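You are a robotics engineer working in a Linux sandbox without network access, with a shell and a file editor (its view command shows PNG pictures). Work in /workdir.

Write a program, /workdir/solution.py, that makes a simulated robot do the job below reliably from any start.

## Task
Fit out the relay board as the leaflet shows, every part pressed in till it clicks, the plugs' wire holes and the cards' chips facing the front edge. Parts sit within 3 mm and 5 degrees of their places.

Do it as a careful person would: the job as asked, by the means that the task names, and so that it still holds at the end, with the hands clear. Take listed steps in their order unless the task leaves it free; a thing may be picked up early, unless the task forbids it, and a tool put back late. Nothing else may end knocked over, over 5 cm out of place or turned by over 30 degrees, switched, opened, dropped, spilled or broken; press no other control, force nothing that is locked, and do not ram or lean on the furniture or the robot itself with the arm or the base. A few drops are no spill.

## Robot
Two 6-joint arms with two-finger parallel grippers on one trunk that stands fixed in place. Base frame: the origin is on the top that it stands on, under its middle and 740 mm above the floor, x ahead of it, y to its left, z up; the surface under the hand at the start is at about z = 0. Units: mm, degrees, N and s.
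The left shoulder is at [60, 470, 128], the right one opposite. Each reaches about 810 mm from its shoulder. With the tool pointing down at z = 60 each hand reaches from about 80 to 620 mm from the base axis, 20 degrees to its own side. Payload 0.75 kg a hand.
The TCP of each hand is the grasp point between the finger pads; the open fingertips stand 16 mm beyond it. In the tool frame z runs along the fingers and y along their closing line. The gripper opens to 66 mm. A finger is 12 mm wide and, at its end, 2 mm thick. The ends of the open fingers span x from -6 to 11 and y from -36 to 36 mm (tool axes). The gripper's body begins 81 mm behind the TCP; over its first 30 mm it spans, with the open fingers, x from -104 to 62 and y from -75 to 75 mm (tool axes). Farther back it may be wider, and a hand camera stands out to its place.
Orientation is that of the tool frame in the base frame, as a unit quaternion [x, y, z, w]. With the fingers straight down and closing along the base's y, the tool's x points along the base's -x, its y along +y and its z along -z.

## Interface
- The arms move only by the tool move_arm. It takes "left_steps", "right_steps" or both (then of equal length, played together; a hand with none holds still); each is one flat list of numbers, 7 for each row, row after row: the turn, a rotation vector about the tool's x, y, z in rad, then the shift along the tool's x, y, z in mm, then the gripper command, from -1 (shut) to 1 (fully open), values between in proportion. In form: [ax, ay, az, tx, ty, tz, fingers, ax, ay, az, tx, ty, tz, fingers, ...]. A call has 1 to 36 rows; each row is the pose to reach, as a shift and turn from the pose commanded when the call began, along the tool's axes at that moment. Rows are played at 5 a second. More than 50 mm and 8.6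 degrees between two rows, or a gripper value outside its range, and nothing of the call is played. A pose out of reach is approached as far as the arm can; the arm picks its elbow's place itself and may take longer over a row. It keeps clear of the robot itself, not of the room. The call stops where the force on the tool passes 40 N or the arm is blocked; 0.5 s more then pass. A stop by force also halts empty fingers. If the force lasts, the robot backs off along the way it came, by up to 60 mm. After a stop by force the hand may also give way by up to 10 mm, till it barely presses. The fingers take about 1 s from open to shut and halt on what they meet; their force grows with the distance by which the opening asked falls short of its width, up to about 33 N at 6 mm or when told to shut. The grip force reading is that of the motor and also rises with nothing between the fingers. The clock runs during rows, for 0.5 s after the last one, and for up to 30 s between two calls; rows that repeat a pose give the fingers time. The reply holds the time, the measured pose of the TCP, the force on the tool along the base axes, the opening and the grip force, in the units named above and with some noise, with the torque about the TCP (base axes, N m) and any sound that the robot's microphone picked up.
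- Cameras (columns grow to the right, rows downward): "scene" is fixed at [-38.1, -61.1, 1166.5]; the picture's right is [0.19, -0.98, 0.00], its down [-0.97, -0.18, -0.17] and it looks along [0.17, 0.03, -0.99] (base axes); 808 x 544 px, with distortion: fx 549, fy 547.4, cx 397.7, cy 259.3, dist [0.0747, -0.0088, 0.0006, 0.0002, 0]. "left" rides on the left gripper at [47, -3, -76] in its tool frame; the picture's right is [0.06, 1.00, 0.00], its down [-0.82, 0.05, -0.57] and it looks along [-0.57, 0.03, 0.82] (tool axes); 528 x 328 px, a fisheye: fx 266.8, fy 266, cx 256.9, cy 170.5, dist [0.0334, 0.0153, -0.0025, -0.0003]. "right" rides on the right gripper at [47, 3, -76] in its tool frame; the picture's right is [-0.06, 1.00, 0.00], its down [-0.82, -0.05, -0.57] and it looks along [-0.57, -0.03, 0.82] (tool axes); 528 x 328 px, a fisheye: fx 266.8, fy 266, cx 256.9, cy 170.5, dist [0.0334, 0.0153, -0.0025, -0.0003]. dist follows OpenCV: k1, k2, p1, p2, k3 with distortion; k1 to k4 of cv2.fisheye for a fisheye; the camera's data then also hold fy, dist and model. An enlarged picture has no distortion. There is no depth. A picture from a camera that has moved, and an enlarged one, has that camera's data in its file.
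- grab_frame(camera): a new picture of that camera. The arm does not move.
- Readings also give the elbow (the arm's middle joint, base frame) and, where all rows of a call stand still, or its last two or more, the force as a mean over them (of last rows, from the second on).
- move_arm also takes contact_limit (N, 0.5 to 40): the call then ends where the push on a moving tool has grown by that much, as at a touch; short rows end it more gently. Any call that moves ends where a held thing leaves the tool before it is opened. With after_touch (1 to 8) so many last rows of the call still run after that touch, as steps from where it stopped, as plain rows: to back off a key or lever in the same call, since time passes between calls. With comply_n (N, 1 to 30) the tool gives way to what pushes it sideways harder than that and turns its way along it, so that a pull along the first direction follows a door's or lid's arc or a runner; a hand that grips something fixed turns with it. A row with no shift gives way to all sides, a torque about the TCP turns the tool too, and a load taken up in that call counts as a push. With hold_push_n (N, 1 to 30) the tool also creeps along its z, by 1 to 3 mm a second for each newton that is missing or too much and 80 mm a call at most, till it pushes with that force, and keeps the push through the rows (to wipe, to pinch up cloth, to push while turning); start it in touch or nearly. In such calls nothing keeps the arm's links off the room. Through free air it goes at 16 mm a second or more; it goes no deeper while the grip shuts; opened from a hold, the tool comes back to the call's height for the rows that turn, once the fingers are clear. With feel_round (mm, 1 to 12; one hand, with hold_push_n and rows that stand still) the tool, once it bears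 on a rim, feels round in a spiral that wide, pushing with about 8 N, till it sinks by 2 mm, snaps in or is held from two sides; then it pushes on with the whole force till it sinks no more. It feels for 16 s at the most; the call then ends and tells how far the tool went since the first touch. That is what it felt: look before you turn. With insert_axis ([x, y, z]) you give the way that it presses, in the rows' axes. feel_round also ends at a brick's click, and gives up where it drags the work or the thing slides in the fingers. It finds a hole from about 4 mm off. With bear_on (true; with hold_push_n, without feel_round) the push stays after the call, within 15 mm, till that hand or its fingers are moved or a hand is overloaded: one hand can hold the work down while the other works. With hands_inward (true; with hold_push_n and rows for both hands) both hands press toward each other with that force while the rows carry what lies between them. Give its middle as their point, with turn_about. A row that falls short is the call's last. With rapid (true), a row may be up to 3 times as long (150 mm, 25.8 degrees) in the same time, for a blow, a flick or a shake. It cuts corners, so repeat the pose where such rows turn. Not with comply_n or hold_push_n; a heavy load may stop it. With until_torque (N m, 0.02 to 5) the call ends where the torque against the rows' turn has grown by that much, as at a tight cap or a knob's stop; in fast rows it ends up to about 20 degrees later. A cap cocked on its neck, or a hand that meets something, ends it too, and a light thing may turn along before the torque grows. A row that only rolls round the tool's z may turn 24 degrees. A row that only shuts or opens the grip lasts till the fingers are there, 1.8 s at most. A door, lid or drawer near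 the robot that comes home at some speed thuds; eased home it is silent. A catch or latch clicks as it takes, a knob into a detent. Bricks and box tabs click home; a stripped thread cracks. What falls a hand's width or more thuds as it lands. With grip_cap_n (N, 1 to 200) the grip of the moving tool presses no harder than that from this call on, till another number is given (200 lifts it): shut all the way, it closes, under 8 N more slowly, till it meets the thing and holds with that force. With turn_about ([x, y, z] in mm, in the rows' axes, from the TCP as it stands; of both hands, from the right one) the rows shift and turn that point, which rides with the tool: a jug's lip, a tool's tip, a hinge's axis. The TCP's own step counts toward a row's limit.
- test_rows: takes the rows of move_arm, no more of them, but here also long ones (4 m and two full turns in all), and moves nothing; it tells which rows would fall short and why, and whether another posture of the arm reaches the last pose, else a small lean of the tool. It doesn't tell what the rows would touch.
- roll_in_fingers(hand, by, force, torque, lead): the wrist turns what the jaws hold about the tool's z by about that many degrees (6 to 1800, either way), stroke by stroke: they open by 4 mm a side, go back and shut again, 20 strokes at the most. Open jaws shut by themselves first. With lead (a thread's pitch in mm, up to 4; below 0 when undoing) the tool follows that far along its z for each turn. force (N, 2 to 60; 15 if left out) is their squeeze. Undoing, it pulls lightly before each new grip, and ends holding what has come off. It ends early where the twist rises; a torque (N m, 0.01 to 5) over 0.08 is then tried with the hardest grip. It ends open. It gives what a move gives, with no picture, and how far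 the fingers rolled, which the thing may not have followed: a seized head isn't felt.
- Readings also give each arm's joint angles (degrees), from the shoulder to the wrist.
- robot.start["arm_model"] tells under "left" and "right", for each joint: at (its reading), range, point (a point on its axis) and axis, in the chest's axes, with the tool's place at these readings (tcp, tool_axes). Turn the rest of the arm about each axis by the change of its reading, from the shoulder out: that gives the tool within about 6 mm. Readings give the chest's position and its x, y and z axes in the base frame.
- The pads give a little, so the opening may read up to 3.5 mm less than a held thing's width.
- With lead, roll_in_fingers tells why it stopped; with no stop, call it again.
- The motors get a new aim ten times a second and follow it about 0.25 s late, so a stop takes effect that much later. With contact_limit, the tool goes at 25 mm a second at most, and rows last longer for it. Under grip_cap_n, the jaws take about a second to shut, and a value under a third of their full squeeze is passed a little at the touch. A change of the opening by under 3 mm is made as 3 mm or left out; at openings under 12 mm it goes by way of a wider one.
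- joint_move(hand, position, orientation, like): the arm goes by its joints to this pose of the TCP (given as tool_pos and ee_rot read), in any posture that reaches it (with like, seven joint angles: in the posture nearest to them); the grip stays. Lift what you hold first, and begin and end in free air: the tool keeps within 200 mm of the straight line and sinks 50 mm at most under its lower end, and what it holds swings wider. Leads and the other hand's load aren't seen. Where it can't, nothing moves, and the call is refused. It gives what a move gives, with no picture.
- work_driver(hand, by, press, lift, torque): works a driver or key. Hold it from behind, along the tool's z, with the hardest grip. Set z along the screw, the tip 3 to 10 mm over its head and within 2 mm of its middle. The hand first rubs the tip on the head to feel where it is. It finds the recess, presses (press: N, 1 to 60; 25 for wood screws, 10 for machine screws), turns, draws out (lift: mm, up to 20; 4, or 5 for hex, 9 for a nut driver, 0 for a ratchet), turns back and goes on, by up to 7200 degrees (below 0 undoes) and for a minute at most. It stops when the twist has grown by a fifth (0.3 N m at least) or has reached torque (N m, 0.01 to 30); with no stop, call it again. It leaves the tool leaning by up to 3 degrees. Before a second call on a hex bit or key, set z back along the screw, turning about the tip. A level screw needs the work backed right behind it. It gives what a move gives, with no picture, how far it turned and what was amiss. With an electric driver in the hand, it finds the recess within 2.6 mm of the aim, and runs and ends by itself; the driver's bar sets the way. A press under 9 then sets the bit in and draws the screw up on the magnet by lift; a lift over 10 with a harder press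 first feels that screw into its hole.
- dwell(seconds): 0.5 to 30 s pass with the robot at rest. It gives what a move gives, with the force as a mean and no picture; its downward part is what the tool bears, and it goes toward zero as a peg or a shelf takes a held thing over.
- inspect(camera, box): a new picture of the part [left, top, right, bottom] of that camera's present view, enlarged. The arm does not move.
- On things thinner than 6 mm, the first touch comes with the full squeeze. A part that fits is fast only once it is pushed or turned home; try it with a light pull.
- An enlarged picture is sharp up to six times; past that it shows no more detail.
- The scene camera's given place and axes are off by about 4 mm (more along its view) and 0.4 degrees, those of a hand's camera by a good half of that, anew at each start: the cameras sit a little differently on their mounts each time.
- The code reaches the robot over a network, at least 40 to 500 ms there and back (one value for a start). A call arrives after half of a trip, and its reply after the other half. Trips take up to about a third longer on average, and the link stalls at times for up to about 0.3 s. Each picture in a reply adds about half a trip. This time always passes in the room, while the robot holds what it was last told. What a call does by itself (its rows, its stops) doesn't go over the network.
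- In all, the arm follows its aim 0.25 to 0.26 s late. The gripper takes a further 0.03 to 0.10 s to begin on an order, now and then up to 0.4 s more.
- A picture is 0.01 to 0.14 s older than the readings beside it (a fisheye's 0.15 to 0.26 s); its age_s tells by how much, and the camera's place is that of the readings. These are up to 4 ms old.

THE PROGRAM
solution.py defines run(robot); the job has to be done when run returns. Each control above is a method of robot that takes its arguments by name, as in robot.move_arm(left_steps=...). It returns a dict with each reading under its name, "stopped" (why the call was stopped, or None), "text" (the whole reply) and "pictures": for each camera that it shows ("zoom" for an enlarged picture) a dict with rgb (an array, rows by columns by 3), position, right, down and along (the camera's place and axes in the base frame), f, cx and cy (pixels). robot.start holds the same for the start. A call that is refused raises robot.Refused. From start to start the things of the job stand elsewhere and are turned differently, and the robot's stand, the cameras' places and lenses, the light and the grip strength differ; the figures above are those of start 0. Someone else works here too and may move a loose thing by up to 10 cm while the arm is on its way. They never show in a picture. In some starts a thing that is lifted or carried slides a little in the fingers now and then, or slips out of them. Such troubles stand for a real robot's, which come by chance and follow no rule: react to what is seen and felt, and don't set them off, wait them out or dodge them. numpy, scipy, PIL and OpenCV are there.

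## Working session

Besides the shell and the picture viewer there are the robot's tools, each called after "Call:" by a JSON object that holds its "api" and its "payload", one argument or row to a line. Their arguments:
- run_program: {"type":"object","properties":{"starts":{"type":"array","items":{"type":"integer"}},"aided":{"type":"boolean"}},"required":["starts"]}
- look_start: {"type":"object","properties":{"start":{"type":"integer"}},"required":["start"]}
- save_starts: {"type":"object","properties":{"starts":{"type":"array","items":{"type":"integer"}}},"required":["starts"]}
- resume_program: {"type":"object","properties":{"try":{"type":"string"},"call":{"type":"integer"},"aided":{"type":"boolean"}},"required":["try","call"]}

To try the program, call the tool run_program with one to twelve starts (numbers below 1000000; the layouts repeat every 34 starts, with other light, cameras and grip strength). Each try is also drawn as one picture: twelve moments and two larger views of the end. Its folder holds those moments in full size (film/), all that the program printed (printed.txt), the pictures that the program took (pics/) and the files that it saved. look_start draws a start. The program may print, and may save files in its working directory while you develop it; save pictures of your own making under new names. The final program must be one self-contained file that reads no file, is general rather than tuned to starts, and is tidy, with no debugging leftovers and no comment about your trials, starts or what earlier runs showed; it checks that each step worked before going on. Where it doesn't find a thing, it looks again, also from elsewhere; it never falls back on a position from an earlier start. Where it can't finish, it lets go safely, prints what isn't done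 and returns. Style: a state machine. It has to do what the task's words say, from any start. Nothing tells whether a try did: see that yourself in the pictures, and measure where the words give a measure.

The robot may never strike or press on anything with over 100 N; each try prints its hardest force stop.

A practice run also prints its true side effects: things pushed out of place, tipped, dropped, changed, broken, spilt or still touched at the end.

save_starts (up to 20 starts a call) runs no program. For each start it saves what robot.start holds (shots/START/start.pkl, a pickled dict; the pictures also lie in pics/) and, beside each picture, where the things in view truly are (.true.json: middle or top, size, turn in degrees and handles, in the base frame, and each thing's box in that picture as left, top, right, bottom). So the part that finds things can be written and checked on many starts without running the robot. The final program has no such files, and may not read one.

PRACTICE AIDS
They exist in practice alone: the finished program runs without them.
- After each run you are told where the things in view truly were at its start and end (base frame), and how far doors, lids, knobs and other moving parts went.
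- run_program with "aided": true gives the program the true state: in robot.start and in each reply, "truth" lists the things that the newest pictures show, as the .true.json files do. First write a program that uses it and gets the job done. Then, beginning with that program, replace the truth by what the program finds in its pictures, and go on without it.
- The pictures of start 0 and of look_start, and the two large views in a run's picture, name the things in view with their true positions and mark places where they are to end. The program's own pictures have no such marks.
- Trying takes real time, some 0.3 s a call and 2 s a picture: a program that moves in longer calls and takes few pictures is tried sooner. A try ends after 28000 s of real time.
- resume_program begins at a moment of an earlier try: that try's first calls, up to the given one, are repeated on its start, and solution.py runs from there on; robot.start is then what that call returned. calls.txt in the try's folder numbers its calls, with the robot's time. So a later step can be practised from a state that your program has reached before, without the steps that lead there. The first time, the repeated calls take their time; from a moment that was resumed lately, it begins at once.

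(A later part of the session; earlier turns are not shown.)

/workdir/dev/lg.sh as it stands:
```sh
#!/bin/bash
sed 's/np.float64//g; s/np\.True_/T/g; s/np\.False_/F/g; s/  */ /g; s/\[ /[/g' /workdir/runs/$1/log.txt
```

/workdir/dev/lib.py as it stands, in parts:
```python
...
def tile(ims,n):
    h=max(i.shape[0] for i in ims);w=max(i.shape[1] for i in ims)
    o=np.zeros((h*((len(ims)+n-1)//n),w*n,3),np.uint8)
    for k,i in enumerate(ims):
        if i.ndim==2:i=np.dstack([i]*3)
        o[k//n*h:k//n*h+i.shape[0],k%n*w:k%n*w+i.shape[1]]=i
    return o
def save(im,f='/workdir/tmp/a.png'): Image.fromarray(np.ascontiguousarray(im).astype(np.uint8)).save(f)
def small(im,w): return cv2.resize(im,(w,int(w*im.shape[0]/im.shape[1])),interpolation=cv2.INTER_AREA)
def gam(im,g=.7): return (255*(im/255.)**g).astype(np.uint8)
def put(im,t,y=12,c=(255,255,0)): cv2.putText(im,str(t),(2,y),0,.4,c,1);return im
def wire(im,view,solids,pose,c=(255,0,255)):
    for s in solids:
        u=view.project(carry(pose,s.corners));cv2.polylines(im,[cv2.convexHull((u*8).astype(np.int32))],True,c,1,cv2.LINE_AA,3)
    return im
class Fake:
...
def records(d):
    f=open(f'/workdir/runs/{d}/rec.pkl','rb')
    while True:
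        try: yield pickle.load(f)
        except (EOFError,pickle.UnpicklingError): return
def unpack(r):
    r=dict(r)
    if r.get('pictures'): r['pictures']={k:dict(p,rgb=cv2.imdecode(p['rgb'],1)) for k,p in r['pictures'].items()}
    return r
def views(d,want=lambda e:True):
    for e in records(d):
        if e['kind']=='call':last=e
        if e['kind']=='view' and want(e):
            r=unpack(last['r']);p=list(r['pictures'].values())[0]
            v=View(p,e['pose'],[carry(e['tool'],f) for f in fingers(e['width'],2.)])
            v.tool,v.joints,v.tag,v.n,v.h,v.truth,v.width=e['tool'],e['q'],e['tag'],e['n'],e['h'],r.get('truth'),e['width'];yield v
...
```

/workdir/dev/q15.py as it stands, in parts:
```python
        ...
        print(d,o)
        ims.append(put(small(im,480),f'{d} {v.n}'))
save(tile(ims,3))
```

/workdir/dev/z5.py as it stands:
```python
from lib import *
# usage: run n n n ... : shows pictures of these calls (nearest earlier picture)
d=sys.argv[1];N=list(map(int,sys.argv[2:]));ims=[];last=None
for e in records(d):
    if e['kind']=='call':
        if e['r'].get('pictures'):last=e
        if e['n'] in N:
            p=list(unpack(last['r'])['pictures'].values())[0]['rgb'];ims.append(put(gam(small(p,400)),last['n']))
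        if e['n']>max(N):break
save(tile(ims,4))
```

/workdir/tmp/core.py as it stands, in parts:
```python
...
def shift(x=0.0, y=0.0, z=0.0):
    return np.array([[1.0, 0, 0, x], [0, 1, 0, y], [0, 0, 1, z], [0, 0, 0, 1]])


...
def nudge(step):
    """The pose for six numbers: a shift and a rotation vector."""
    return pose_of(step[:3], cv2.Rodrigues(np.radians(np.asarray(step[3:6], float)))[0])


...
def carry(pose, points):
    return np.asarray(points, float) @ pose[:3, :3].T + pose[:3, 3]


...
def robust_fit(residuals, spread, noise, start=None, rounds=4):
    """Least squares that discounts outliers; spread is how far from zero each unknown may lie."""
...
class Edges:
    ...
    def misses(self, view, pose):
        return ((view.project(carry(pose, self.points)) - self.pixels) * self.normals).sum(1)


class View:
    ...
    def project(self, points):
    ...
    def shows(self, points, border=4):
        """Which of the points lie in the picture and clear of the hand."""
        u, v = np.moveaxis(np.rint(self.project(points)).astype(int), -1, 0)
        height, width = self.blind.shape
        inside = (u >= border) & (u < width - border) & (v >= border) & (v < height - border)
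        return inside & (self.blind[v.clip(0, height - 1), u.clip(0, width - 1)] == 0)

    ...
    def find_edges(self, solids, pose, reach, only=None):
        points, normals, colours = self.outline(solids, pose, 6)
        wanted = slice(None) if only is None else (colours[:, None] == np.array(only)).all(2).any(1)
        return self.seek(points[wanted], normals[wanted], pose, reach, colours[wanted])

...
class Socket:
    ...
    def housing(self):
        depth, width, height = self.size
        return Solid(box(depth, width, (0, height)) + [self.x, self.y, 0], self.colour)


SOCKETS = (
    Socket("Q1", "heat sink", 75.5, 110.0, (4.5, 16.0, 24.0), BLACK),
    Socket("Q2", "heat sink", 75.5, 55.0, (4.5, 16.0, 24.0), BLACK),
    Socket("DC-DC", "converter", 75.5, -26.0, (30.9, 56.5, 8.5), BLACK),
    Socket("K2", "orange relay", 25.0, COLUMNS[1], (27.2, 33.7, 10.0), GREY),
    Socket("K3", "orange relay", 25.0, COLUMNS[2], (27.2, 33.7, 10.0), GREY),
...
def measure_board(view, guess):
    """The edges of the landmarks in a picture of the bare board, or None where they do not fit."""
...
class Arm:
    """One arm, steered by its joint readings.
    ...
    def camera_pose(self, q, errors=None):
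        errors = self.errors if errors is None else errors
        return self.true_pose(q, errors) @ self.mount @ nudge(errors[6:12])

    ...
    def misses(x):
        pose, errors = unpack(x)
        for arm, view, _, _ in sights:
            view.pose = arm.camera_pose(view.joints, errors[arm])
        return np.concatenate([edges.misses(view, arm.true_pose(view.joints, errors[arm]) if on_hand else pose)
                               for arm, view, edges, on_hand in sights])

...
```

```bash
cd /workdir/dev; tail -5 ../runs/017_start111/log.txt | cut -c1-200; tail -30 ../solution.py; cat build.py; ls ../runs/017_start111/pics | tail -4
```

```text
[1013 1516] press bear 5.0 [-0.45  0.73 -0.33  0.13  0.04  0.1 ] [0.0, -1.0, -4.0] 16.8
[1016 1521] STATE confirm
[1016 1521] MOUNTED X4
[1016 1521] STATE choose
[1016 1521] STATE finish
    r=dict(r)
    if r.get('pictures'): r['pictures']={k:dict(p,rgb=cv2.imencode('.png',p['rgb'],[cv2.IMWRITE_PNG_COMPRESSION,1])[1]) for k,p in r['pictures'].items()}
    return r
class Rec:
    def __init__(s,robot): s._r=robot;s.start=robot.start;s.Refused=robot.Refused;dump(kind='start',r=_pack(robot.start))
    def __getattr__(s,name):
        def call(**k):
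            _state['n']+=1
            try: r=getattr(s._r,name)(**k)
            except s.Refused as e: note('REFUSED',name,e);dump(kind='refused',name=name,k=k,text=str(e));raise
            _state['clock']=r.get('clock',_state['clock']);_state['truth']=r.get('truth',_state.get('truth'))
            dump(kind='call',name=name,k=k,r=_pack(r),n=_state['n'])
            odd=[l for l in r.get('text','').split('\n') if l and not l.startswith(('clock','left_','right_','chest','left joints','right joints'))]
            odd=[l for l in odd if not l.startswith('stops so far')]
            if name in('move_arm','joint_move') and odd: note('TEXT',' | '.join(odd)[:500])
            return r
        return call
_look=Arm.look
def look(s,*a,**k):
    v=_look(s,*a,**k);v.n=_state['n']
    dump(kind='view',h=s.name,pose=v.pose,tool=v.tool,q=v.joints,width=s.width,errors=s.errors,n=v.n,tag=_state['tag']);return v
Arm.look=look
_play=Arm.play
def play(s,path,*a,**k):
    try: return _play(s,path,*a,**k)
    finally: dump(kind='play',h=s.name,path=np.array(path),cmd=s.joints_for(s.command),q=s.joints,drag=s.drag,lags=s.lags.copy(),pose=s.pose,n=_state['n'],tag=_state['tag'],F=s.reply[s.name+'_contact_force'],M=s.reply[s.name+'_moment'])
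Arm.play=play
_start=int(os.getcwd().split('start')[-1]) if 'start' in os.getcwd() else 0
SUBSETS={}
def only(todo,tries): return [s for s in todo if s.name in SUBSETS[_start].split() and tries[s.name]<5] if _start in SUBSETS else todo
import glob,sys,re
def core(upto='z'):
    return '\n\n'.join(open(f).read() for f in sorted(glob.glob('/workdir/src/*.py')) if f.split('/')[-1][0]<=upto)
def final():
    return '\n'.join(l for l in core().split('\n') if not (l.strip().startswith('note(') or l.endswith('# note')))
if __name__=='__main__':
    t=core() if sys.argv[1:] else final()
    for f in sys.argv[1:]: t+='\n\n'+open(f).read()
    compile(t,'s','exec')
    open('/workdir/solution.py','w').write(t)
980_zoom.json
980_zoom.png
999_zoom.json
999_zoom.png
```

```bash
cd /workdir/dev; cat > q18.py <<'E'
from lib import *
ims=[]
for d in ('017_start111','017_start122','017_start127'):
    B=next(e for e in records(d) if e['kind']=='board')['board']
    E={}
    for e in records(d):
        if e['kind']=='view': E[e['h']]=e['errors']
        if e['kind']=='view' and e['n']>260:break
    A={h:Arm(Fake(next(unpack(e['r']) for e in records(d) if e['kind']=='start')),h) for h in E}
    k=0
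    for v in views(d,lambda e:e['n']<70):
        v.pose=A[v.h].camera_pose(v.joints,E[v.h])
        P=carry(B,np.array([[75.5,110,12],[75.5,55,12.]]))
        if not v.fisheye and v.shows(P,20).all() and k<4:
            k+=1;im=gam(v.rgb.copy(),.55)
            for s in SOCKETS[:2]: wire(im,v,[s.housing()],B)
            u=v.project(P);lo=np.maximum(u.min(0)-50,0).astype(int);hi=(u.max(0)+50).astype(int)
            ims.append(put(small(im[lo[1]:hi[1],lo[0]:hi[0]],400)[:400],f'{d} {v.n}'))
save(tile(ims,4))
E
python q18.py
```

```text
(no output)
```

View /workdir/tmp/a.png

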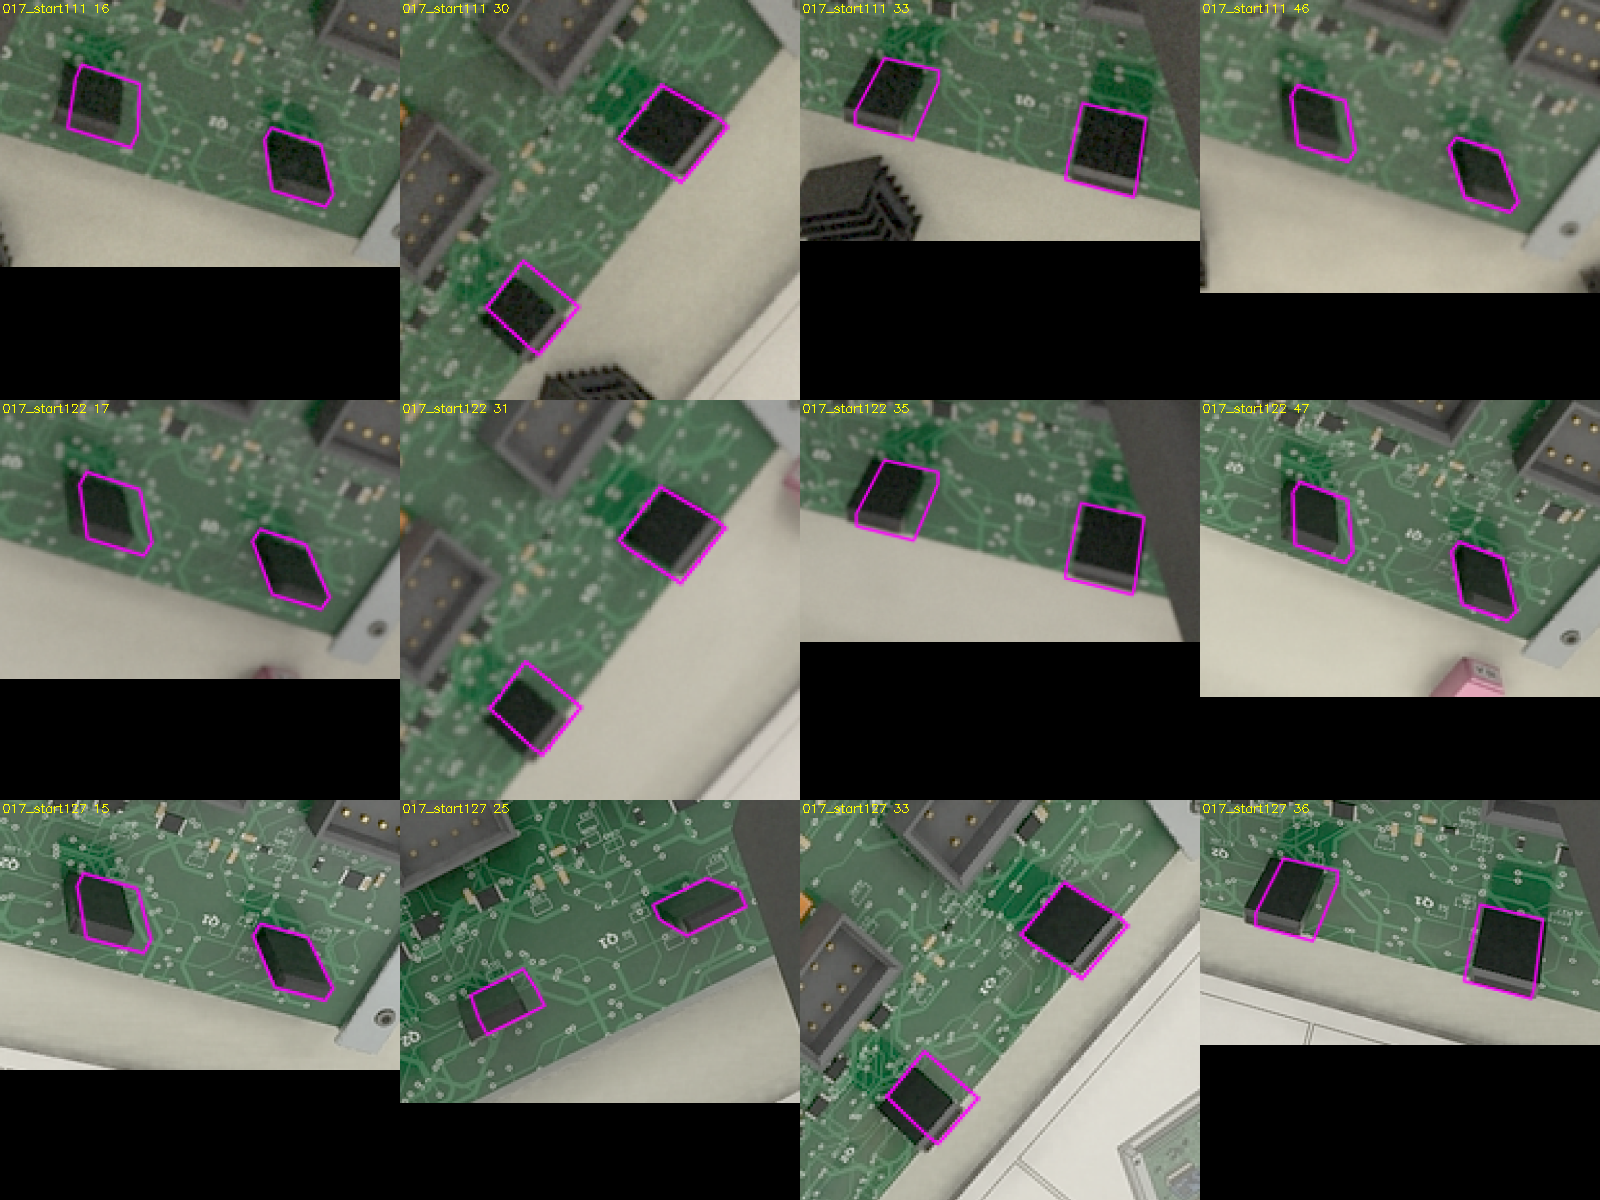

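```bash
cd /workdir/dev; cat > q19.py <<'E'
from lib import *
res=collections.defaultdict(list)
for d in ('017_start111','017_start122','017_start127','017_start113','016_start114','016_start126'):
    B=next(e for e in records(d) if e['kind']=='board')['board']
    E={}
    for e in records(d):
        if e['kind']=='view': E[e['h']]=e['errors']
        if e['kind']=='view' and e['n']>260:break
    A={h:Arm(Fake(next(unpack(e['r']) for e in records(d) if e['kind']=='start')),h) for h in E}
    V=[]
    for v in views(d,lambda e:e['n']<62):
        v.pose=A[v.h].camera_pose(v.joints,E[v.h])
        if not v.fisheye:
            ed=measure_board(v,B)
            if ed is None:continue
            Bv=B@nudge(robust_fit(lambda x:ed.misses(v,B@nudge(x)),(2,2,2,.5,.5,.5),.4));V.append((v,Bv))
    for s in SOCKETS:
        x=np.zeros(2);h=s.housing()
        for reach in (12,6,3,3):
            ES=[(v,Bv,v.find_edges([h],Bv@shift(*x),reach)) for v,Bv in V]
            x=robust_fit(lambda x:np.concatenate([e.misses(v,Bv@shift(*x)) for v,Bv,e in ES]),(5,5),.2*reach,x)
        res[s.name].append(x+[s.x,s.y])
for s in SOCKETS:print(s.name,(s.x,s.y),np.median(res[s.name],0),np.std(res[s.name],0))
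E
python q19.py
```

```text
Q1 (75.5, 110.0) [ 75.43 110.74] [0.06 0.09]
Q2 (75.5, 55.0) [75.39 50.82] [0.05 0.06]
DC-DC (75.5, -26.0) [ 75.79 -25.91] [0.12 0.09]
K2 (25.0, 60.0) [25.05 59.91] [0.01 0.11]
K3 (25.0, 5.0) [25.04  4.96] [0.01 0.02]
K1 (25.0, 115.0) [ 25.04 115.01] [0.18 0.09]
K4 (25.0, -50.0) [ 24.96 -50.05] [0.06 0.05]
CONTROL (56.0, -109.0) [  56.   -109.01] [0.01 0.01]
NETWORK (-19.0, -109.0) [ -19.01 -109.01] [0.01 0.03]
F1 (-25.0, 115.0) [-25.26 114.96] [0.12 0.02]
F2 (-25.0, 60.0) [-25.05  59.76] [0.1 0.1]
F3 (-25.0, 5.0) [-25.1    4.98] [0.06 0.07]
F4 (-25.0, -50.0) [-25.18 -50.02] [0.04 0.04]
X1 (-75.0, 115.0) [-75.   115.04] [0.01 0.04]
X2 (-75.0, 60.0) [-75.    59.98] [0.01 0.02]
X3 (-75.0, 5.0) [-75.     4.99] [0.01 0.02]
X4 (-75.0, -50.0) [-75.   -50.01] [0.   0.03]
```

```bash
cd /workdir; dev/lg.sh 017_start130 | awk -F'[][ ]' '($2>=945 && $2<=1000) || ($2>=386 && $2<=420)' | cut -c1-250; echo; dev/lg.sh 017_start135 | awk -F'[][ ]' '$2>=450 && $2<=520' | cut -c1-220
```

```text
[387 532] STATE confirm
[387 532] MOUNTED Q2
[387 532] STATE choose
[391 536] PLAN DC-DC next_move converter right True 0.0 [143.21 58.17 9.5 ] [384.05 -25.21 25.5 ] tilt [0, 0] 50.8
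[391 536] STATE approach
[395 543] pre [(T, 1261, (0.79), 1.0), (T, 1261, (0.78), 1.0)] [-0.36 -1.27 0. ]
[395 543] STATE grasp
[397 549] at grasp [0.06 -0.89 -3.16] 3.6
[398 551] width 0.0 50.8 19.2
[398 551] STOPPED <run_path>.Stopped: the fingers did not meet the part
[398 551] STATE recover
[401 557] STATE search
[410 572] read [109.51 148.64 11. ] 1.00 [('converter', 1492, (0.97), 1.0)]
[410 572] found converter [96.94 142.87 9.5 ] [0. 0. 1.] -143.4197358035076
[410 572] STATE choose
[412 572] PLAN DC-DC next_move converter left True 1.7 [96.94 142.87 9.5 ] [384.05 -25.21 25.5 ] tilt [16, 16] 50.8
[412 572] STATE approach
[416 580] pre [(T, 1389, (0.99), 1.0), (T, 1389, (0.99), 1.0)] [-0.13 0.16 0. ]
[416 580] STATE grasp
[418 585] at grasp [-1.66 -1.87 1.39] 3.2
[419 587] width 49.8 50.8 24.1
[945 1420] press bear 16.0 [-0.73 0.44 -0.21 0.4 -0.01 0.29] [-1.4, -0.6, 18.8] 37.1
[945 1420] STATE release
[946 1421] press bear 5.0 [-0.62 0.29 0.11 0.28 -0.24 0.18] [-3.4, -8.6, -6.8] 37.1
[949 1426] STATE confirm
[949 1426] MOUNTED X2
[949 1426] STATE choose
[951 1426] PLAN X3 next_move two-way plug right False 4.2 [219.2 -200.51 7.67] [260. -280. 0.] tilt [36, 54] 17.7
[951 1426] STATE approach
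[956 1437] pre [(T, 523, (0.84), (0.98)), (T, 523, (0.84), (0.98)), (F, 508, (0.84), (0.97))] [-0.11 -0.16 0. ]
[956 1437] STATE grasp
[958 1443] at grasp [0.37 2.13 1.48] 17.1
[959 1444] TEXT stopped in row 1 (right hand): the force on the tool passed its limit at 46 N (the readings are from after the stop); the commanded pose is now the measured one
[959 1444] STOPPED <run_path>.Stopped: stopped in row 1 (right hand): the force on the tool passed its limit at 46 N (the readings are from after the stop); the commanded pose is now the measured one
[959 1444] STATE recover
[962 1449] STATE search
[969 1458] read [214.46 -201.08 11. ] 1.00 [('two-way plug', 558, (0.94), (0.97)), ('two-way plug', 523, (0.94), (0.95))]
[969 1458] found two-way plug [214.23 -199.42 7.67] [-0.02 -1. 0. ] -91.23425834798853
[969 1458] STATE choose
[971 1458] PLAN X3 next_move two-way plug right False 4.9 [214.23 -199.42 7.67] [240. -280. 0.] tilt [39, 51] 17.7
[971 1458] STATE approach
[975 1466] pre [(T, 532, (0.82), (0.98)), (T, 531, (0.82), (0.98)), (F, 514, (0.82), (0.96))] [-0.34 -0. 0. ]
[975 1466] STATE grasp
[977 1472] at grasp [0.17 1.4 0.9 ] 2.5
[978 1473] width 16.9 17.7 24.1
[981 1476] hold two-way plug 0.90 [1.07 -0.13 -0.39] [0.29 -1.18 -0.17]
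[981 1476] STATE set_down
[986 1485] hold two-way plug 0.85 [0.01 -0.07 0. ] [0.22 -0.03 0.17]
[988 1490] set [1.09 0.38 1.13 0. -0.1 -0.06] 9.5
[991 1494] STATE choose
[993 1494] PLAN X3 next_move two-way plug right True 0.0 [240. -280. 12.5] [233.47 5.41 25.5 ] tilt [0, 0] 14.94
[993 1494] STATE approach
[996 1500] pre [(T, 334, (0.86), (0.96)), (T, 334, (0.86), (0.96)), (F, 254, (0.61), (0.8))] [1.91 -0.27 0. ]
[996 1500] STATE grasp
[998 1505] at grasp [-1.01 0.32 -2.21] 3.9
[999 1507] width 14.1 14.94 23.8

[450 821] STATE confirm
[450 821] MOUNTED Q2
[450 821] STATE choose
[454 825] PLAN DC-DC next_move converter right True 0.7 [337.74 -203.65 9.5 ] [329.8 26.8 25.5] tilt [8, 8] 50.8
[454 825] STATE approach
[459 835] pre [(T, 1390, (1.0), 1.0), (T, 1389, (1.0), 1.0)] [0.32 -0.02 0. ]
[459 835] STATE grasp
[461 842] at grasp [0.22 -0.42 0.34] 3.8
[462 844] width 49.7 50.8 33.1
[463 847] TEXT stopped in row 7 (right hand): the held thing left the tool; the commanded pose is now the measured one
[463 847] STOPPED <run_path>.Stopped: stopped in row 7 (right hand): the held thing left the tool; the commanded pose is now the measured one
[463 847] STATE recover
[466 853] STATE search
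[474 867] read [342.3 -207.48 11. ] 1.00 [('converter', 1487, (0.96), 1.0)]
[474 867] found converter [339.81 -205. 9.5 ] [0. 0. 1.] 109.19849320409908
[474 867] STATE choose
[476 867] PLAN DC-DC next_move converter right True 0.7 [339.81 -205. 9.5 ] [329.8 26.8 25.5] tilt [8, 8] 50.8
[476 867] STATE approach
[480 876] pre [(T, 1395, (1.0), 1.0), (T, 1395, (1.0), 1.0)] [0.15 0.02 0. ]
[480 876] STATE grasp
[482 884] at grasp [0.28 -0.08 0.05] 3.5
[483 886] width 0.0 50.8 21.5
[483 886] STOPPED <run_path>.Stopped: the fingers did not meet the part
[483 886] STATE recover
[486 892] STATE search
[494 906] read [300.93 -278.77 11. ] 0.00 []
[498 912] read [300.93 -278.77 11. ] 0.00 [('network card', -772, (0.32), (0.31)), ('control card', -875, (0.33), (0.28))]
[502 920] read [300.93 -278.77 11. ] 0.00 []
[509 930] read [400.68 -60.99 11. ] 0.00 []
[513 936] read [400.68 -60.99 11. ] 0.00 []
[517 943] read [400.68 -60.99 11. ] 0.00 []
```

```bash
cd /workdir; dev/lg.sh 017_start135 | grep -E "STATE" | awk -F'[][ ]' '{if(p)T[p]+=$3-t;t=$3;p=$NF}END{for(k in T)print k,T[k]}' | tr '\n' ' '; echo; dev/lg.sh 017_start113 | grep -E "STATE" | awk -F'[][ ]' '{if(p)T[p]+=$3-t;t=$3;p=$NF}END{for(k in T)print k,T[k]}' | tr '\n' ' '; sed -n 300,312p runs/017_start135/calls.txt | cut -c1-120
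```

```text
insert 182 calibrate 123 locate 9 press 83 enter 202 take_stock 298 choose 41 approach 356 withdraw 12 grasp 425 release 115 set_down 361 recover 12 confirm 0 search 105 
insert 123 calibrate 92 locate 8 press 64 enter 127 take_stock 252 choose 25 approach 241 grasp 295 release 94 set_down 212 confirm 0 300 506.1 s move_arm
301 508.4 s move_arm
302 508.9 s test_rows
303 509.5 s test_rows
304 509.9 s test_rows
305 516.9 s move_arm
306 519.4 s move_arm
307 519.8 s inspect
308 520.5 s inspect
309 521.6 s test_rows
310 527.4 s move_arm
311 527.8 s inspect
312 528.8 s test_rows
```

```bash
cd /workdir/dev; python z5.py 017_start130 956 958 959 969 975 977 978 981; cd ..; cat runs/01[67]_start*/log.txt | grep "at grasp" | awk '{print $NF}' | sort -n | awk '{a[NR]=$1}END{print NR; for(i=0;i<=10;i++)printf "%s ",a[int(1+i*(NR-1)/10)]; print ""; for(i=NR-14;i<=NR;i++)printf "%s ",a[i]}'; echo;  cat runs/01[67]_start*/log.txt | grep "] set " | awk '{print $NF}' | sort -n | awk '{a[NR]=$1}END{print NR; for(i=0;i<=10;i++)printf "%s ",a[int(1+i*(NR-1)/10)]; print ""; for(i=NR-14;i<=NR;i++)printf "%s ",a[i]}'
```

```text
302
-3.5 2.7 3.0 3.3 3.5 3.7 3.9 4.0 4.3 4.5 17.1 
5.0 5.0 5.1 5.2 5.4 6.3 6.6 6.9 6.9 7.0 7.5 9.2 11.3 12.0 17.1 
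145
2.2 3.0 3.4 3.8 4.2 5.2 6.3 7.3 8.5 10.7 17.8 
10.7 10.7 10.9 11.0 11.1 11.2 11.2 11.4 11.7 12.5 12.6 13.5 13.7 14.4 17.8 
```

```bash
cd /workdir; wc -l src/*; cat src/a_geometry.py src/b_pictures.py src/c_board.py
```

```text
   98 src/a_geometry.py
  179 src/b_pictures.py
  122 src/c_board.py
  328 src/d_arm.py
  330 src/e_parts.py
  167 src/f_room.py
  159 src/g_plan.py
  589 src/h_job.py
 1972 total
"""Fits out the relay board: heat sinks, converter, relays, cards, fuses and plugs.

Lengths are in mm and angles in degrees; a pose is a 4x4 matrix in the base frame.
"""
import collections
import contextlib
import functools
import itertools
import math
import re
from dataclasses import dataclass, field, replace

import cv2
import numpy as np
from scipy.spatial.transform import Rotation

cv2.setNumThreads(1)


# ---------------------------------------------------------------- geometry

def shift(x=0.0, y=0.0, z=0.0):
    return np.array([[1.0, 0, 0, x], [0, 1, 0, y], [0, 0, 1, z], [0, 0, 0, 1]])


def turn_x(angle):
    c, s = math.cos(math.radians(angle)), math.sin(math.radians(angle))
    return np.array([[1, 0, 0, 0], [0, c, -s, 0], [0, s, c, 0], [0, 0, 0, 1]])


def turn_y(angle):
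    c, s = math.cos(math.radians(angle)), math.sin(math.radians(angle))
    return np.array([[c, 0, s, 0], [0, 1, 0, 0], [-s, 0, c, 0], [0, 0, 0, 1]])


def turn_z(angle):
    c, s = math.cos(math.radians(angle)), math.sin(math.radians(angle))
    return np.array([[c, -s, 0, 0], [s, c, 0, 0], [0, 0, 1, 0], [0, 0, 0, 1]])


def pose_of(position, rotation):
    pose = np.eye(4)
    pose[:3, :3], pose[:3, 3] = rotation, position
    return pose


def nudge(step):
    """The pose for six numbers: a shift and a rotation vector."""
    return pose_of(step[:3], cv2.Rodrigues(np.radians(np.asarray(step[3:6], float)))[0])


def step_of(pose):
    return np.r_[pose[:3, 3], Rotation.from_matrix(pose[:3, :3]).as_rotvec(degrees=True)]


def inverse(pose):
    back = pose[:3, :3].T
    return pose_of(-back @ pose[:3, 3], back)


def carry(pose, points):
    return np.asarray(points, float) @ pose[:3, :3].T + pose[:3, 3]


def heading(vector):
    return math.degrees(math.atan2(vector[1], vector[0]))


def gap(a, b):
    """The level distance between two poses."""
    return math.hypot(a[0, 3] - b[0, 3], a[1, 3] - b[1, 3])


def box(xs, ys, zs):
    """The corners of a box; a single number stands for that size about zero."""
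    spans = [(-s / 2, s / 2) if np.isscalar(s) else s for s in (xs, ys, zs)]
    return np.array(list(itertools.product(*spans)), float)


def pillar(x, y, radius, height, sides=16):
    """The corners of an upright prism on the table."""
    return np.array([(x + radius * math.cos(a), y + radius * math.sin(a), z)
                     for a in (np.arange(sides) + 0.5) * 2 * math.pi / sides for z in (0, height)])


def robust_fit(residuals, spread, noise, start=None, rounds=4):
    """Least squares that discounts outliers; spread is how far from zero each unknown may lie."""
    spread = np.asarray(spread, float)
    x = np.zeros(len(spread)) if start is None else np.array(start, float)
    for _ in range(rounds):
        r = residuals(x)
        slopes = np.stack([residuals(x + d) - r for d in np.eye(len(x)) * 0.01], 1) / 0.01
        weighted = slopes.T / (noise ** 2 + r ** 2)
        x -= np.linalg.solve(weighted @ slopes + np.diag(spread ** -2), weighted @ r + x / spread ** 2)
    return x


DOWN = turn_y(180)
# ---------------------------------------------------------------- pictures

def tint(rgb):
    """Colour features in which shading counts for little: three of hue, one of brightness."""
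    logs = np.log(np.asarray(rgb, np.float32) + 12)
    level = logs.mean(-1, keepdims=True)
    return np.concatenate([logs - level, 0.35 * level], -1)


def given_pose(picture):
    u, _, v = np.linalg.svd(np.array([picture["right"], picture["down"], picture["along"]], float).T)
    return pose_of(picture["position"], u @ v)


@dataclass
class Solid:
    """A convex body of one colour."""
    corners: np.ndarray
    colour: tuple


@dataclass
class Edges:
    """Points of a model, the pixels where they were found and the directions that count."""
    points: np.ndarray
    pixels: np.ndarray
    normals: np.ndarray
    sought: int

    def misses(self, view, pose):
        return ((view.project(carry(pose, self.points)) - self.pixels) * self.normals).sum(1)


class View:
    """A picture and the pose of its camera."""

    def __init__(self, picture, pose, blinds=()):
        self.rgb = np.ascontiguousarray(picture["rgb"], np.uint8)
        self.pose = pose
        self.focal = np.array([picture["f"], picture.get("fy", picture["f"])], float)
        self.centre = np.array([picture["cx"], picture["cy"]], float)
        self.bend = picture.get("dist")
        self.fisheye = picture.get("model") == "fisheye"
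        self.blind = np.zeros(self.rgb.shape[:2], np.uint8)
        for corners in blinds:
            self.paint(self.blind, corners, 1)

    def project(self, points):
        local = (points - self.pose[:3, 3]) @ self.pose[:3, :3]
        flat = local[..., :2] / np.maximum(local[..., 2:], 1.0)
        if self.bend is not None:
            radius = np.linalg.norm(flat, axis=-1, keepdims=True) + 1e-9
            r = np.arctan(radius) if self.fisheye else radius
            scale = 1 + self.bend[0] * r ** 2 + self.bend[1] * r ** 4
            if self.fisheye:
                scale += self.bend[2] * r ** 6 + self.bend[3] * r ** 8
            flat = flat * r / radius * np.maximum(scale, 0.9)
        return flat * self.focal + self.centre

    def scale(self, point):
        """How many pixels a millimetre takes at this point."""
        return self.focal[0] / carry(inverse(self.pose), point)[2]

    def on_level(self, pixels, z):
        """Where the rays of an undistorted picture meet the height z."""
        flat = (np.asarray(pixels, float) - self.centre) / self.focal
        rays = np.concatenate([flat, np.ones_like(flat[..., :1])], -1) @ self.pose[:3, :3].T
        return self.pose[:3, 3] + rays * (z - self.pose[2, 3]) / np.minimum(rays[..., 2:], -0.05)

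    def paint(self, canvas, corners, value):
        outline = cv2.convexHull(np.clip(self.project(corners) * 8, -3e4, 3e4).astype(np.int32))
        cv2.fillConvexPoly(canvas, outline, value, shift=3)

    def shows(self, points, border=4):
        """Which of the points lie in the picture and clear of the hand."""
        u, v = np.moveaxis(np.rint(self.project(points)).astype(int), -1, 0)
        height, width = self.blind.shape
        inside = (u >= border) & (u < width - border) & (v >= border) & (v < height - border)
        return inside & (self.blind[v.clip(0, height - 1), u.clip(0, width - 1)] == 0)

    def resample(self, points):
        pixels = self.project(points).astype(np.float32)
        return cv2.remap(self.rgb, pixels, None, cv2.INTER_LINEAR, borderMode=cv2.BORDER_REPLICATE)

    def owners(self, solids, pose):
        """For each pixel the index of the solid in front, or -1."""
        canvas = np.full(self.blind.shape, -1, np.int16)
        eye = carry(inverse(pose), self.pose[:3, 3])
        away = [np.linalg.norm(eye - eye.clip(s.corners.min(0), s.corners.max(0))) for s in solids]
        for index in np.argsort(away)[::-1]:
            self.paint(canvas, carry(pose, solids[index].corners), int(index))
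        return canvas

    def outline(self, solids, pose, spacing):
        """Points along the visible outlines of solids, with outward normals and colours."""
        points, normals, indices = [], [], []
        for index, solid in enumerate(solids):
            pixels = self.project(carry(pose, solid.corners))
            ring = cv2.convexHull(pixels.astype(np.float32), returnPoints=False).ravel()
            for a, b in zip(ring, np.roll(ring, -1)):
                along = pixels[b] - pixels[a]
                count = min(int(np.linalg.norm(along) / spacing), 60)
                if count:
                    share = (np.arange(count)[:, None] + 1) / (count + 1)
                    points += list(solid.corners[a] + share * (solid.corners[b] - solid.corners[a]))
                    normals += [np.array([along[1], -along[0]]) / np.linalg.norm(along)] * count
                    indices += [index] * count
        points, normals, indices = np.reshape(points, (-1, 3)), np.reshape(normals, (-1, 2)), np.array(indices, int)
        seen = self.shows(carry(pose, points), 6)
        points, normals, indices = points[seen], normals[seen], indices[seen]
        pixels, owners = self.project(carry(pose, points)), self.owners(solids, pose)
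        inner, outer = (owners[tuple(np.rint(pixels + k * normals).astype(int).T[::-1])] for k in (-2, 3))
        colours = np.array([solid.colour for solid in solids] + [(-1, -1, -1)])
        clear = (inner == indices) & (colours[outer] != colours[indices]).any(1)
        return points[clear], normals[clear], colours[indices[clear]]

    def across(self, pixels, normals, offsets):
        """The colours along short lines through pixels."""
        lines = pixels[:, None] + offsets[:, None] * normals[:, None]
        sideways = (normals[:, ::-1] * [1, -1])[:, None]
        return np.mean([cv2.remap(self.rgb, (lines + k * sideways).astype(np.float32), None, cv2.INTER_LINEAR,
                                  borderMode=cv2.BORDER_REPLICATE) for k in (-2, -1, 0, 1, 2)], 0)

    def seek(self, points, normals, pose, reach, colours=None):
        """Looks up to reach pixels across a model's lines for where its colour ends, or for any change."""
        if not len(points):
            return Edges(points, normals, normals, 0)
        pixels = self.project(carry(pose, points))
        offsets = np.arange(-reach - 3, reach + 4)
        profile = self.across(pixels, normals, offsets)
        if colours is None:
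            level = np.log(profile.mean(2) + 12)
            rise = np.minimum(np.abs(level[:, 4:] - level[:, :-4])[:, 1:-1], 1.0) ** 0.5 / 5
        else:
            unlike = np.linalg.norm(tint(profile) - tint(colours)[:, None], axis=2)
            rise = (unlike[:, 4:] - unlike[:, :-4])[:, 1:-1] / (1 + (unlike[:, 1:-5] / 0.45) ** 2)
        best = (rise * (1 - 0.3 * (offsets[3:-3] / reach) ** 2)).argmax(1)
        rows = np.arange(len(best))
        near = best[:, None] + np.arange(6)
        change = (np.diff(profile, axis=1)[rows[:, None], near] ** 2).sum(2) + 1e-6
        found = (change * (offsets[near] + 0.5)).sum(1) / change.sum(1)
        good = rise[rows, best] > 0.04
        return Edges(points[good], (pixels + found[:, None] * normals)[good], normals[good], len(points))

    def find_edges(self, solids, pose, reach, only=None):
        points, normals, colours = self.outline(solids, pose, 6)
        wanted = slice(None) if only is None else (colours[:, None] == np.array(only)).all(2).any(1)
        return self.seek(points[wanted], normals[wanted], pose, reach, colours[wanted])

    def along(self, creases, pose):
        """Points a millimetre apart on the creases in sight, their normals, and which crease each is on."""
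        eye = carry(inverse(pose), self.pose[:3, 3])
        points, ahead, indices = [np.zeros((0, 3))], [np.zeros((0, 3))], []
        for index, (a, b, normal) in enumerate(creases):
            if (eye - a) @ normal > 0.2 * np.linalg.norm(eye - a):
                count = max(int(np.linalg.norm(b - a)) - 1, 1)
                points.append(a + (np.arange(count)[:, None] + 1) / (count + 1) * (b - a))
                ahead.append(points[-1] + (b - a) / 100)
                indices += [index] * count
        points, ahead = np.vstack(points), np.vstack(ahead)
        course = self.project(carry(pose, ahead)) - self.project(carry(pose, points))
        normals = course[:, ::-1] * [1, -1] / np.linalg.norm(course, axis=1, keepdims=True)
        seen = self.shows(carry(pose, points), 6)
        return points[seen], normals[seen], np.array(indices, int)[seen]


def fit_edges(view, find, move, spread, reaches):
    """Moves a model till its edges lie on the picture's; gives the pose and the share of them that fit."""
    x = np.zeros(len(spread))
    for reach in reaches:
        edges = find(move(x), reach)
        x = robust_fit(lambda x: edges.misses(view, move(x)), spread, 0.2 * reach, x, 3)
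    return move(x), (np.abs(edges.misses(view, move(x))) < 1.5).sum() / max(edges.sought, 1)


def level_grid(xs, ys, z, cell):
    """Points of a level plane, x along the rows and y along the columns."""
    x, y = np.meshgrid(np.arange(*xs, cell), np.arange(*ys, cell), indexing="ij")
    return np.dstack([x, y, np.full(x.shape, z)]).astype(np.float32)
# ---------------------------------------------------------------- the board
# Its frame lies in the middle of its top face, x toward the rear edge and y to the left.

BOARD_TOP = 24.0
HOLDER = (box(222, 336, (-BOARD_TOP, -17)), box(202, 326, (-BOARD_TOP, 4)),
          box(211, (146, 164), (-BOARD_TOP, 4)), box(211, (-164, -146), (-BOARD_TOP, 4)))
BENCH_BOUNDS = (box((425, 600), 1800, (0, 900)), box(1000, (770, 1000), (0, 900)), box(1000, (-1000, -770), (0, 900)))
BIN = box((182, 440), (421, 600), (0, 98))
WORK_AREA = (360, 635)
COLUMNS = (115.0, 60.0, 5.0, -50.0)

ORANGE, BLUE, PINK, RED = (195, 95, 35), (45, 85, 190), (215, 115, 160), (190, 45, 40)
YELLOW, GREEN, MINT = (205, 175, 35), (45, 150, 70), (75, 165, 105)
BLACK, GREY, SILVER, CREAM = (20, 20, 20), (62, 62, 64), (140, 142, 140), (190, 188, 165)
LACQUER, TABLE = (42, 88, 52), (145, 143, 128)


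@dataclass
class Socket:
    """A place on the board, what it takes, and the outer size of its housing."""
    name: str
    takes: str
    x: float
    y: float
    size: tuple
    colour: tuple
    floor: float = 1.5

    @property
    def depth(self):
        return self.size[2] - self.floor

    def seat(self):
        """The pose, on the board, of a part that is home."""
        return shift(self.x, self.y, self.floor)

    def housing(self):
        depth, width, height = self.size
        return Solid(box(depth, width, (0, height)) + [self.x, self.y, 0], self.colour)


SOCKETS = (
    Socket("Q1", "heat sink", 75.5, 110.0, (4.5, 16.0, 24.0), BLACK),
    Socket("Q2", "heat sink", 75.5, 55.0, (4.5, 16.0, 24.0), BLACK),
    Socket("DC-DC", "converter", 75.5, -26.0, (30.9, 56.5, 8.5), BLACK),
    Socket("K2", "orange relay", 25.0, COLUMNS[1], (27.2, 33.7, 10.0), GREY),
    Socket("K3", "orange relay", 25.0, COLUMNS[2], (27.2, 33.7, 10.0), GREY),
    Socket("K1", "blue relay", 25.0, COLUMNS[0], (27.2, 33.7, 10.0), GREY),
    Socket("K4", "blue relay", 25.0, COLUMNS[3], (27.2, 33.7, 10.0), GREY),
    Socket("CONTROL", "control card", 56.0, -109.0, (17.7, 47.7, 10.0), CREAM),
    Socket("NETWORK", "network card", -19.0, -109.0, (17.7, 37.7, 10.0), CREAM),
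    Socket("F1", "pink fuse", -25.0, COLUMNS[0], (18.7, 21.7, 11.0), BLACK),
    Socket("F2", "green fuse", -25.0, COLUMNS[1], (18.7, 21.7, 11.0), BLACK),
    Socket("F3", "red fuse", -25.0, COLUMNS[2], (18.7, 21.7, 11.0), BLACK),
    Socket("F4", "yellow fuse", -25.0, COLUMNS[3], (18.7, 21.7, 11.0), BLACK),
    Socket("X1", "three-way plug", -75.0, COLUMNS[0], (17.7, 28.6, 10.0), MINT),
    Socket("X2", "five-way plug", -75.0, COLUMNS[1], (17.7, 43.8, 10.0), MINT),
    Socket("X3", "two-way plug", -75.0, COLUMNS[2], (17.7, 20.95, 10.0), MINT),
    Socket("X4", "four-way plug", -75.0, COLUMNS[3], (17.7, 36.2, 10.0), MINT),
)
MARKS = [Solid(box(5.25, 12.3, (0, 0)) + [x, y + 8.0, 0], colour)
         for x, colours in ((6.5, (BLUE, ORANGE, ORANGE, BLUE)), (-39.5, (PINK, GREEN, RED, YELLOW)))
         for y, colour in zip(COLUMNS, colours)]
LANDMARKS = [socket.housing() for socket in SOCKETS] + MARKS
BRIGHT = [solid.colour for solid in LANDMARKS if max(solid.colour) > 100]


def find_board(view):
    """A first guess of the board's pose from one picture, and how well it matches."""
    cell = 3.0
    grid = level_grid((0, 620), (-450, 450), BOARD_TOP + 4, cell)
    seen = tint(cv2.GaussianBlur(view.resample(grid), (0, 0), 0.8))
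    seen[~view.shows(grid)] = tint(TABLE)
    plate = [Solid(box(200, 296, (0, 0)), LACQUER)]
    best = (None, -1.0)
    for yaw in range(-30, 31, 3):
        model = np.full((100, 124, 3), TABLE, np.uint8)
        for solid in plate + LANDMARKS:
            corners = carry(turn_z(yaw), solid.corners)[:, 1::-1] / cell + [62, 50]
            cv2.fillConvexPoly(model, cv2.convexHull((corners * 8).astype(np.int32)), solid.colour, shift=3)
        scores = cv2.matchTemplate(seen, tint(cv2.GaussianBlur(model, (0, 0), 1.0)), cv2.TM_CCOEFF_NORMED)
        _, score, _, (column, row) = cv2.minMaxLoc(scores)
        if score > best[1]:
            best = (shift(*grid[row + 50, column + 62, :2], BOARD_TOP) @ turn_z(yaw), score)
    return best


def match_landmarks(view, board, reach):
    """Finds each socket and colour mark up to reach pixels from where it should be."""
    colours = np.array([solid.colour for solid in LANDMARKS] + [LACQUER], np.uint8)
    model = tint(cv2.GaussianBlur(colours[view.owners(LANDMARKS, board)], (0, 0), 1.5))
    seen = tint(cv2.copyMakeBorder(cv2.GaussianBlur(view.rgb, (0, 0), 1.5), *[reach] * 4, cv2.BORDER_REPLICATE))
    points, pixels = [], []
    for solid in LANDMARKS:
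        corners = carry(board, solid.corners)
        if view.shows(corners, 9).all():
            outline = view.project(corners)
            (u0, v0), (u1, v1) = outline.min(0).astype(int) - 7, outline.max(0).astype(int) + 8
            window = seen[v0:v1 + 2 * reach, u0:u1 + 2 * reach]
            _, score, _, at = cv2.minMaxLoc(cv2.matchTemplate(window, model[v0:v1, u0:u1], cv2.TM_CCOEFF_NORMED))
            if score > 0.4:
                points += [solid.corners.mean(0)] * 2
                pixels += [view.project(corners.mean(0)) + at - reach] * 2
    normals = np.tile(np.eye(2), (len(points) // 2, 1))
    return Edges(np.reshape(points, (-1, 3)), np.reshape(pixels, (-1, 2)), normals, len(points))


def measure_board(view, guess):
    """The edges of the landmarks in a picture of the bare board, or None where they do not fit."""
    board = guess
    for reach in (36, 14):
        found = match_landmarks(view, board, reach)
        if found.sought < 10:
            return None
        board = board @ nudge(robust_fit(lambda x: found.misses(view, board @ nudge(x)),
                                         (15, 15, 10, 3, 3, 3), reach / 8, rounds=6))
    board, _ = fit_edges(view, lambda pose, reach: view.find_edges(LANDMARKS, pose, reach),
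                         lambda x: board @ nudge(x), (5, 5, 5, 3, 3, 3), (6, 3))
    edges = view.find_edges(LANDMARKS, board, 3, only=BRIGHT)
    board = board @ nudge(robust_fit(lambda x: edges.misses(view, board @ nudge(x)), (5, 5, 5, 3, 3, 3), 0.4))
    fitting = (np.abs(edges.misses(view, board)) < 0.8).sum()
    return edges if fitting > max(40, 0.6 * edges.sought) else None
```

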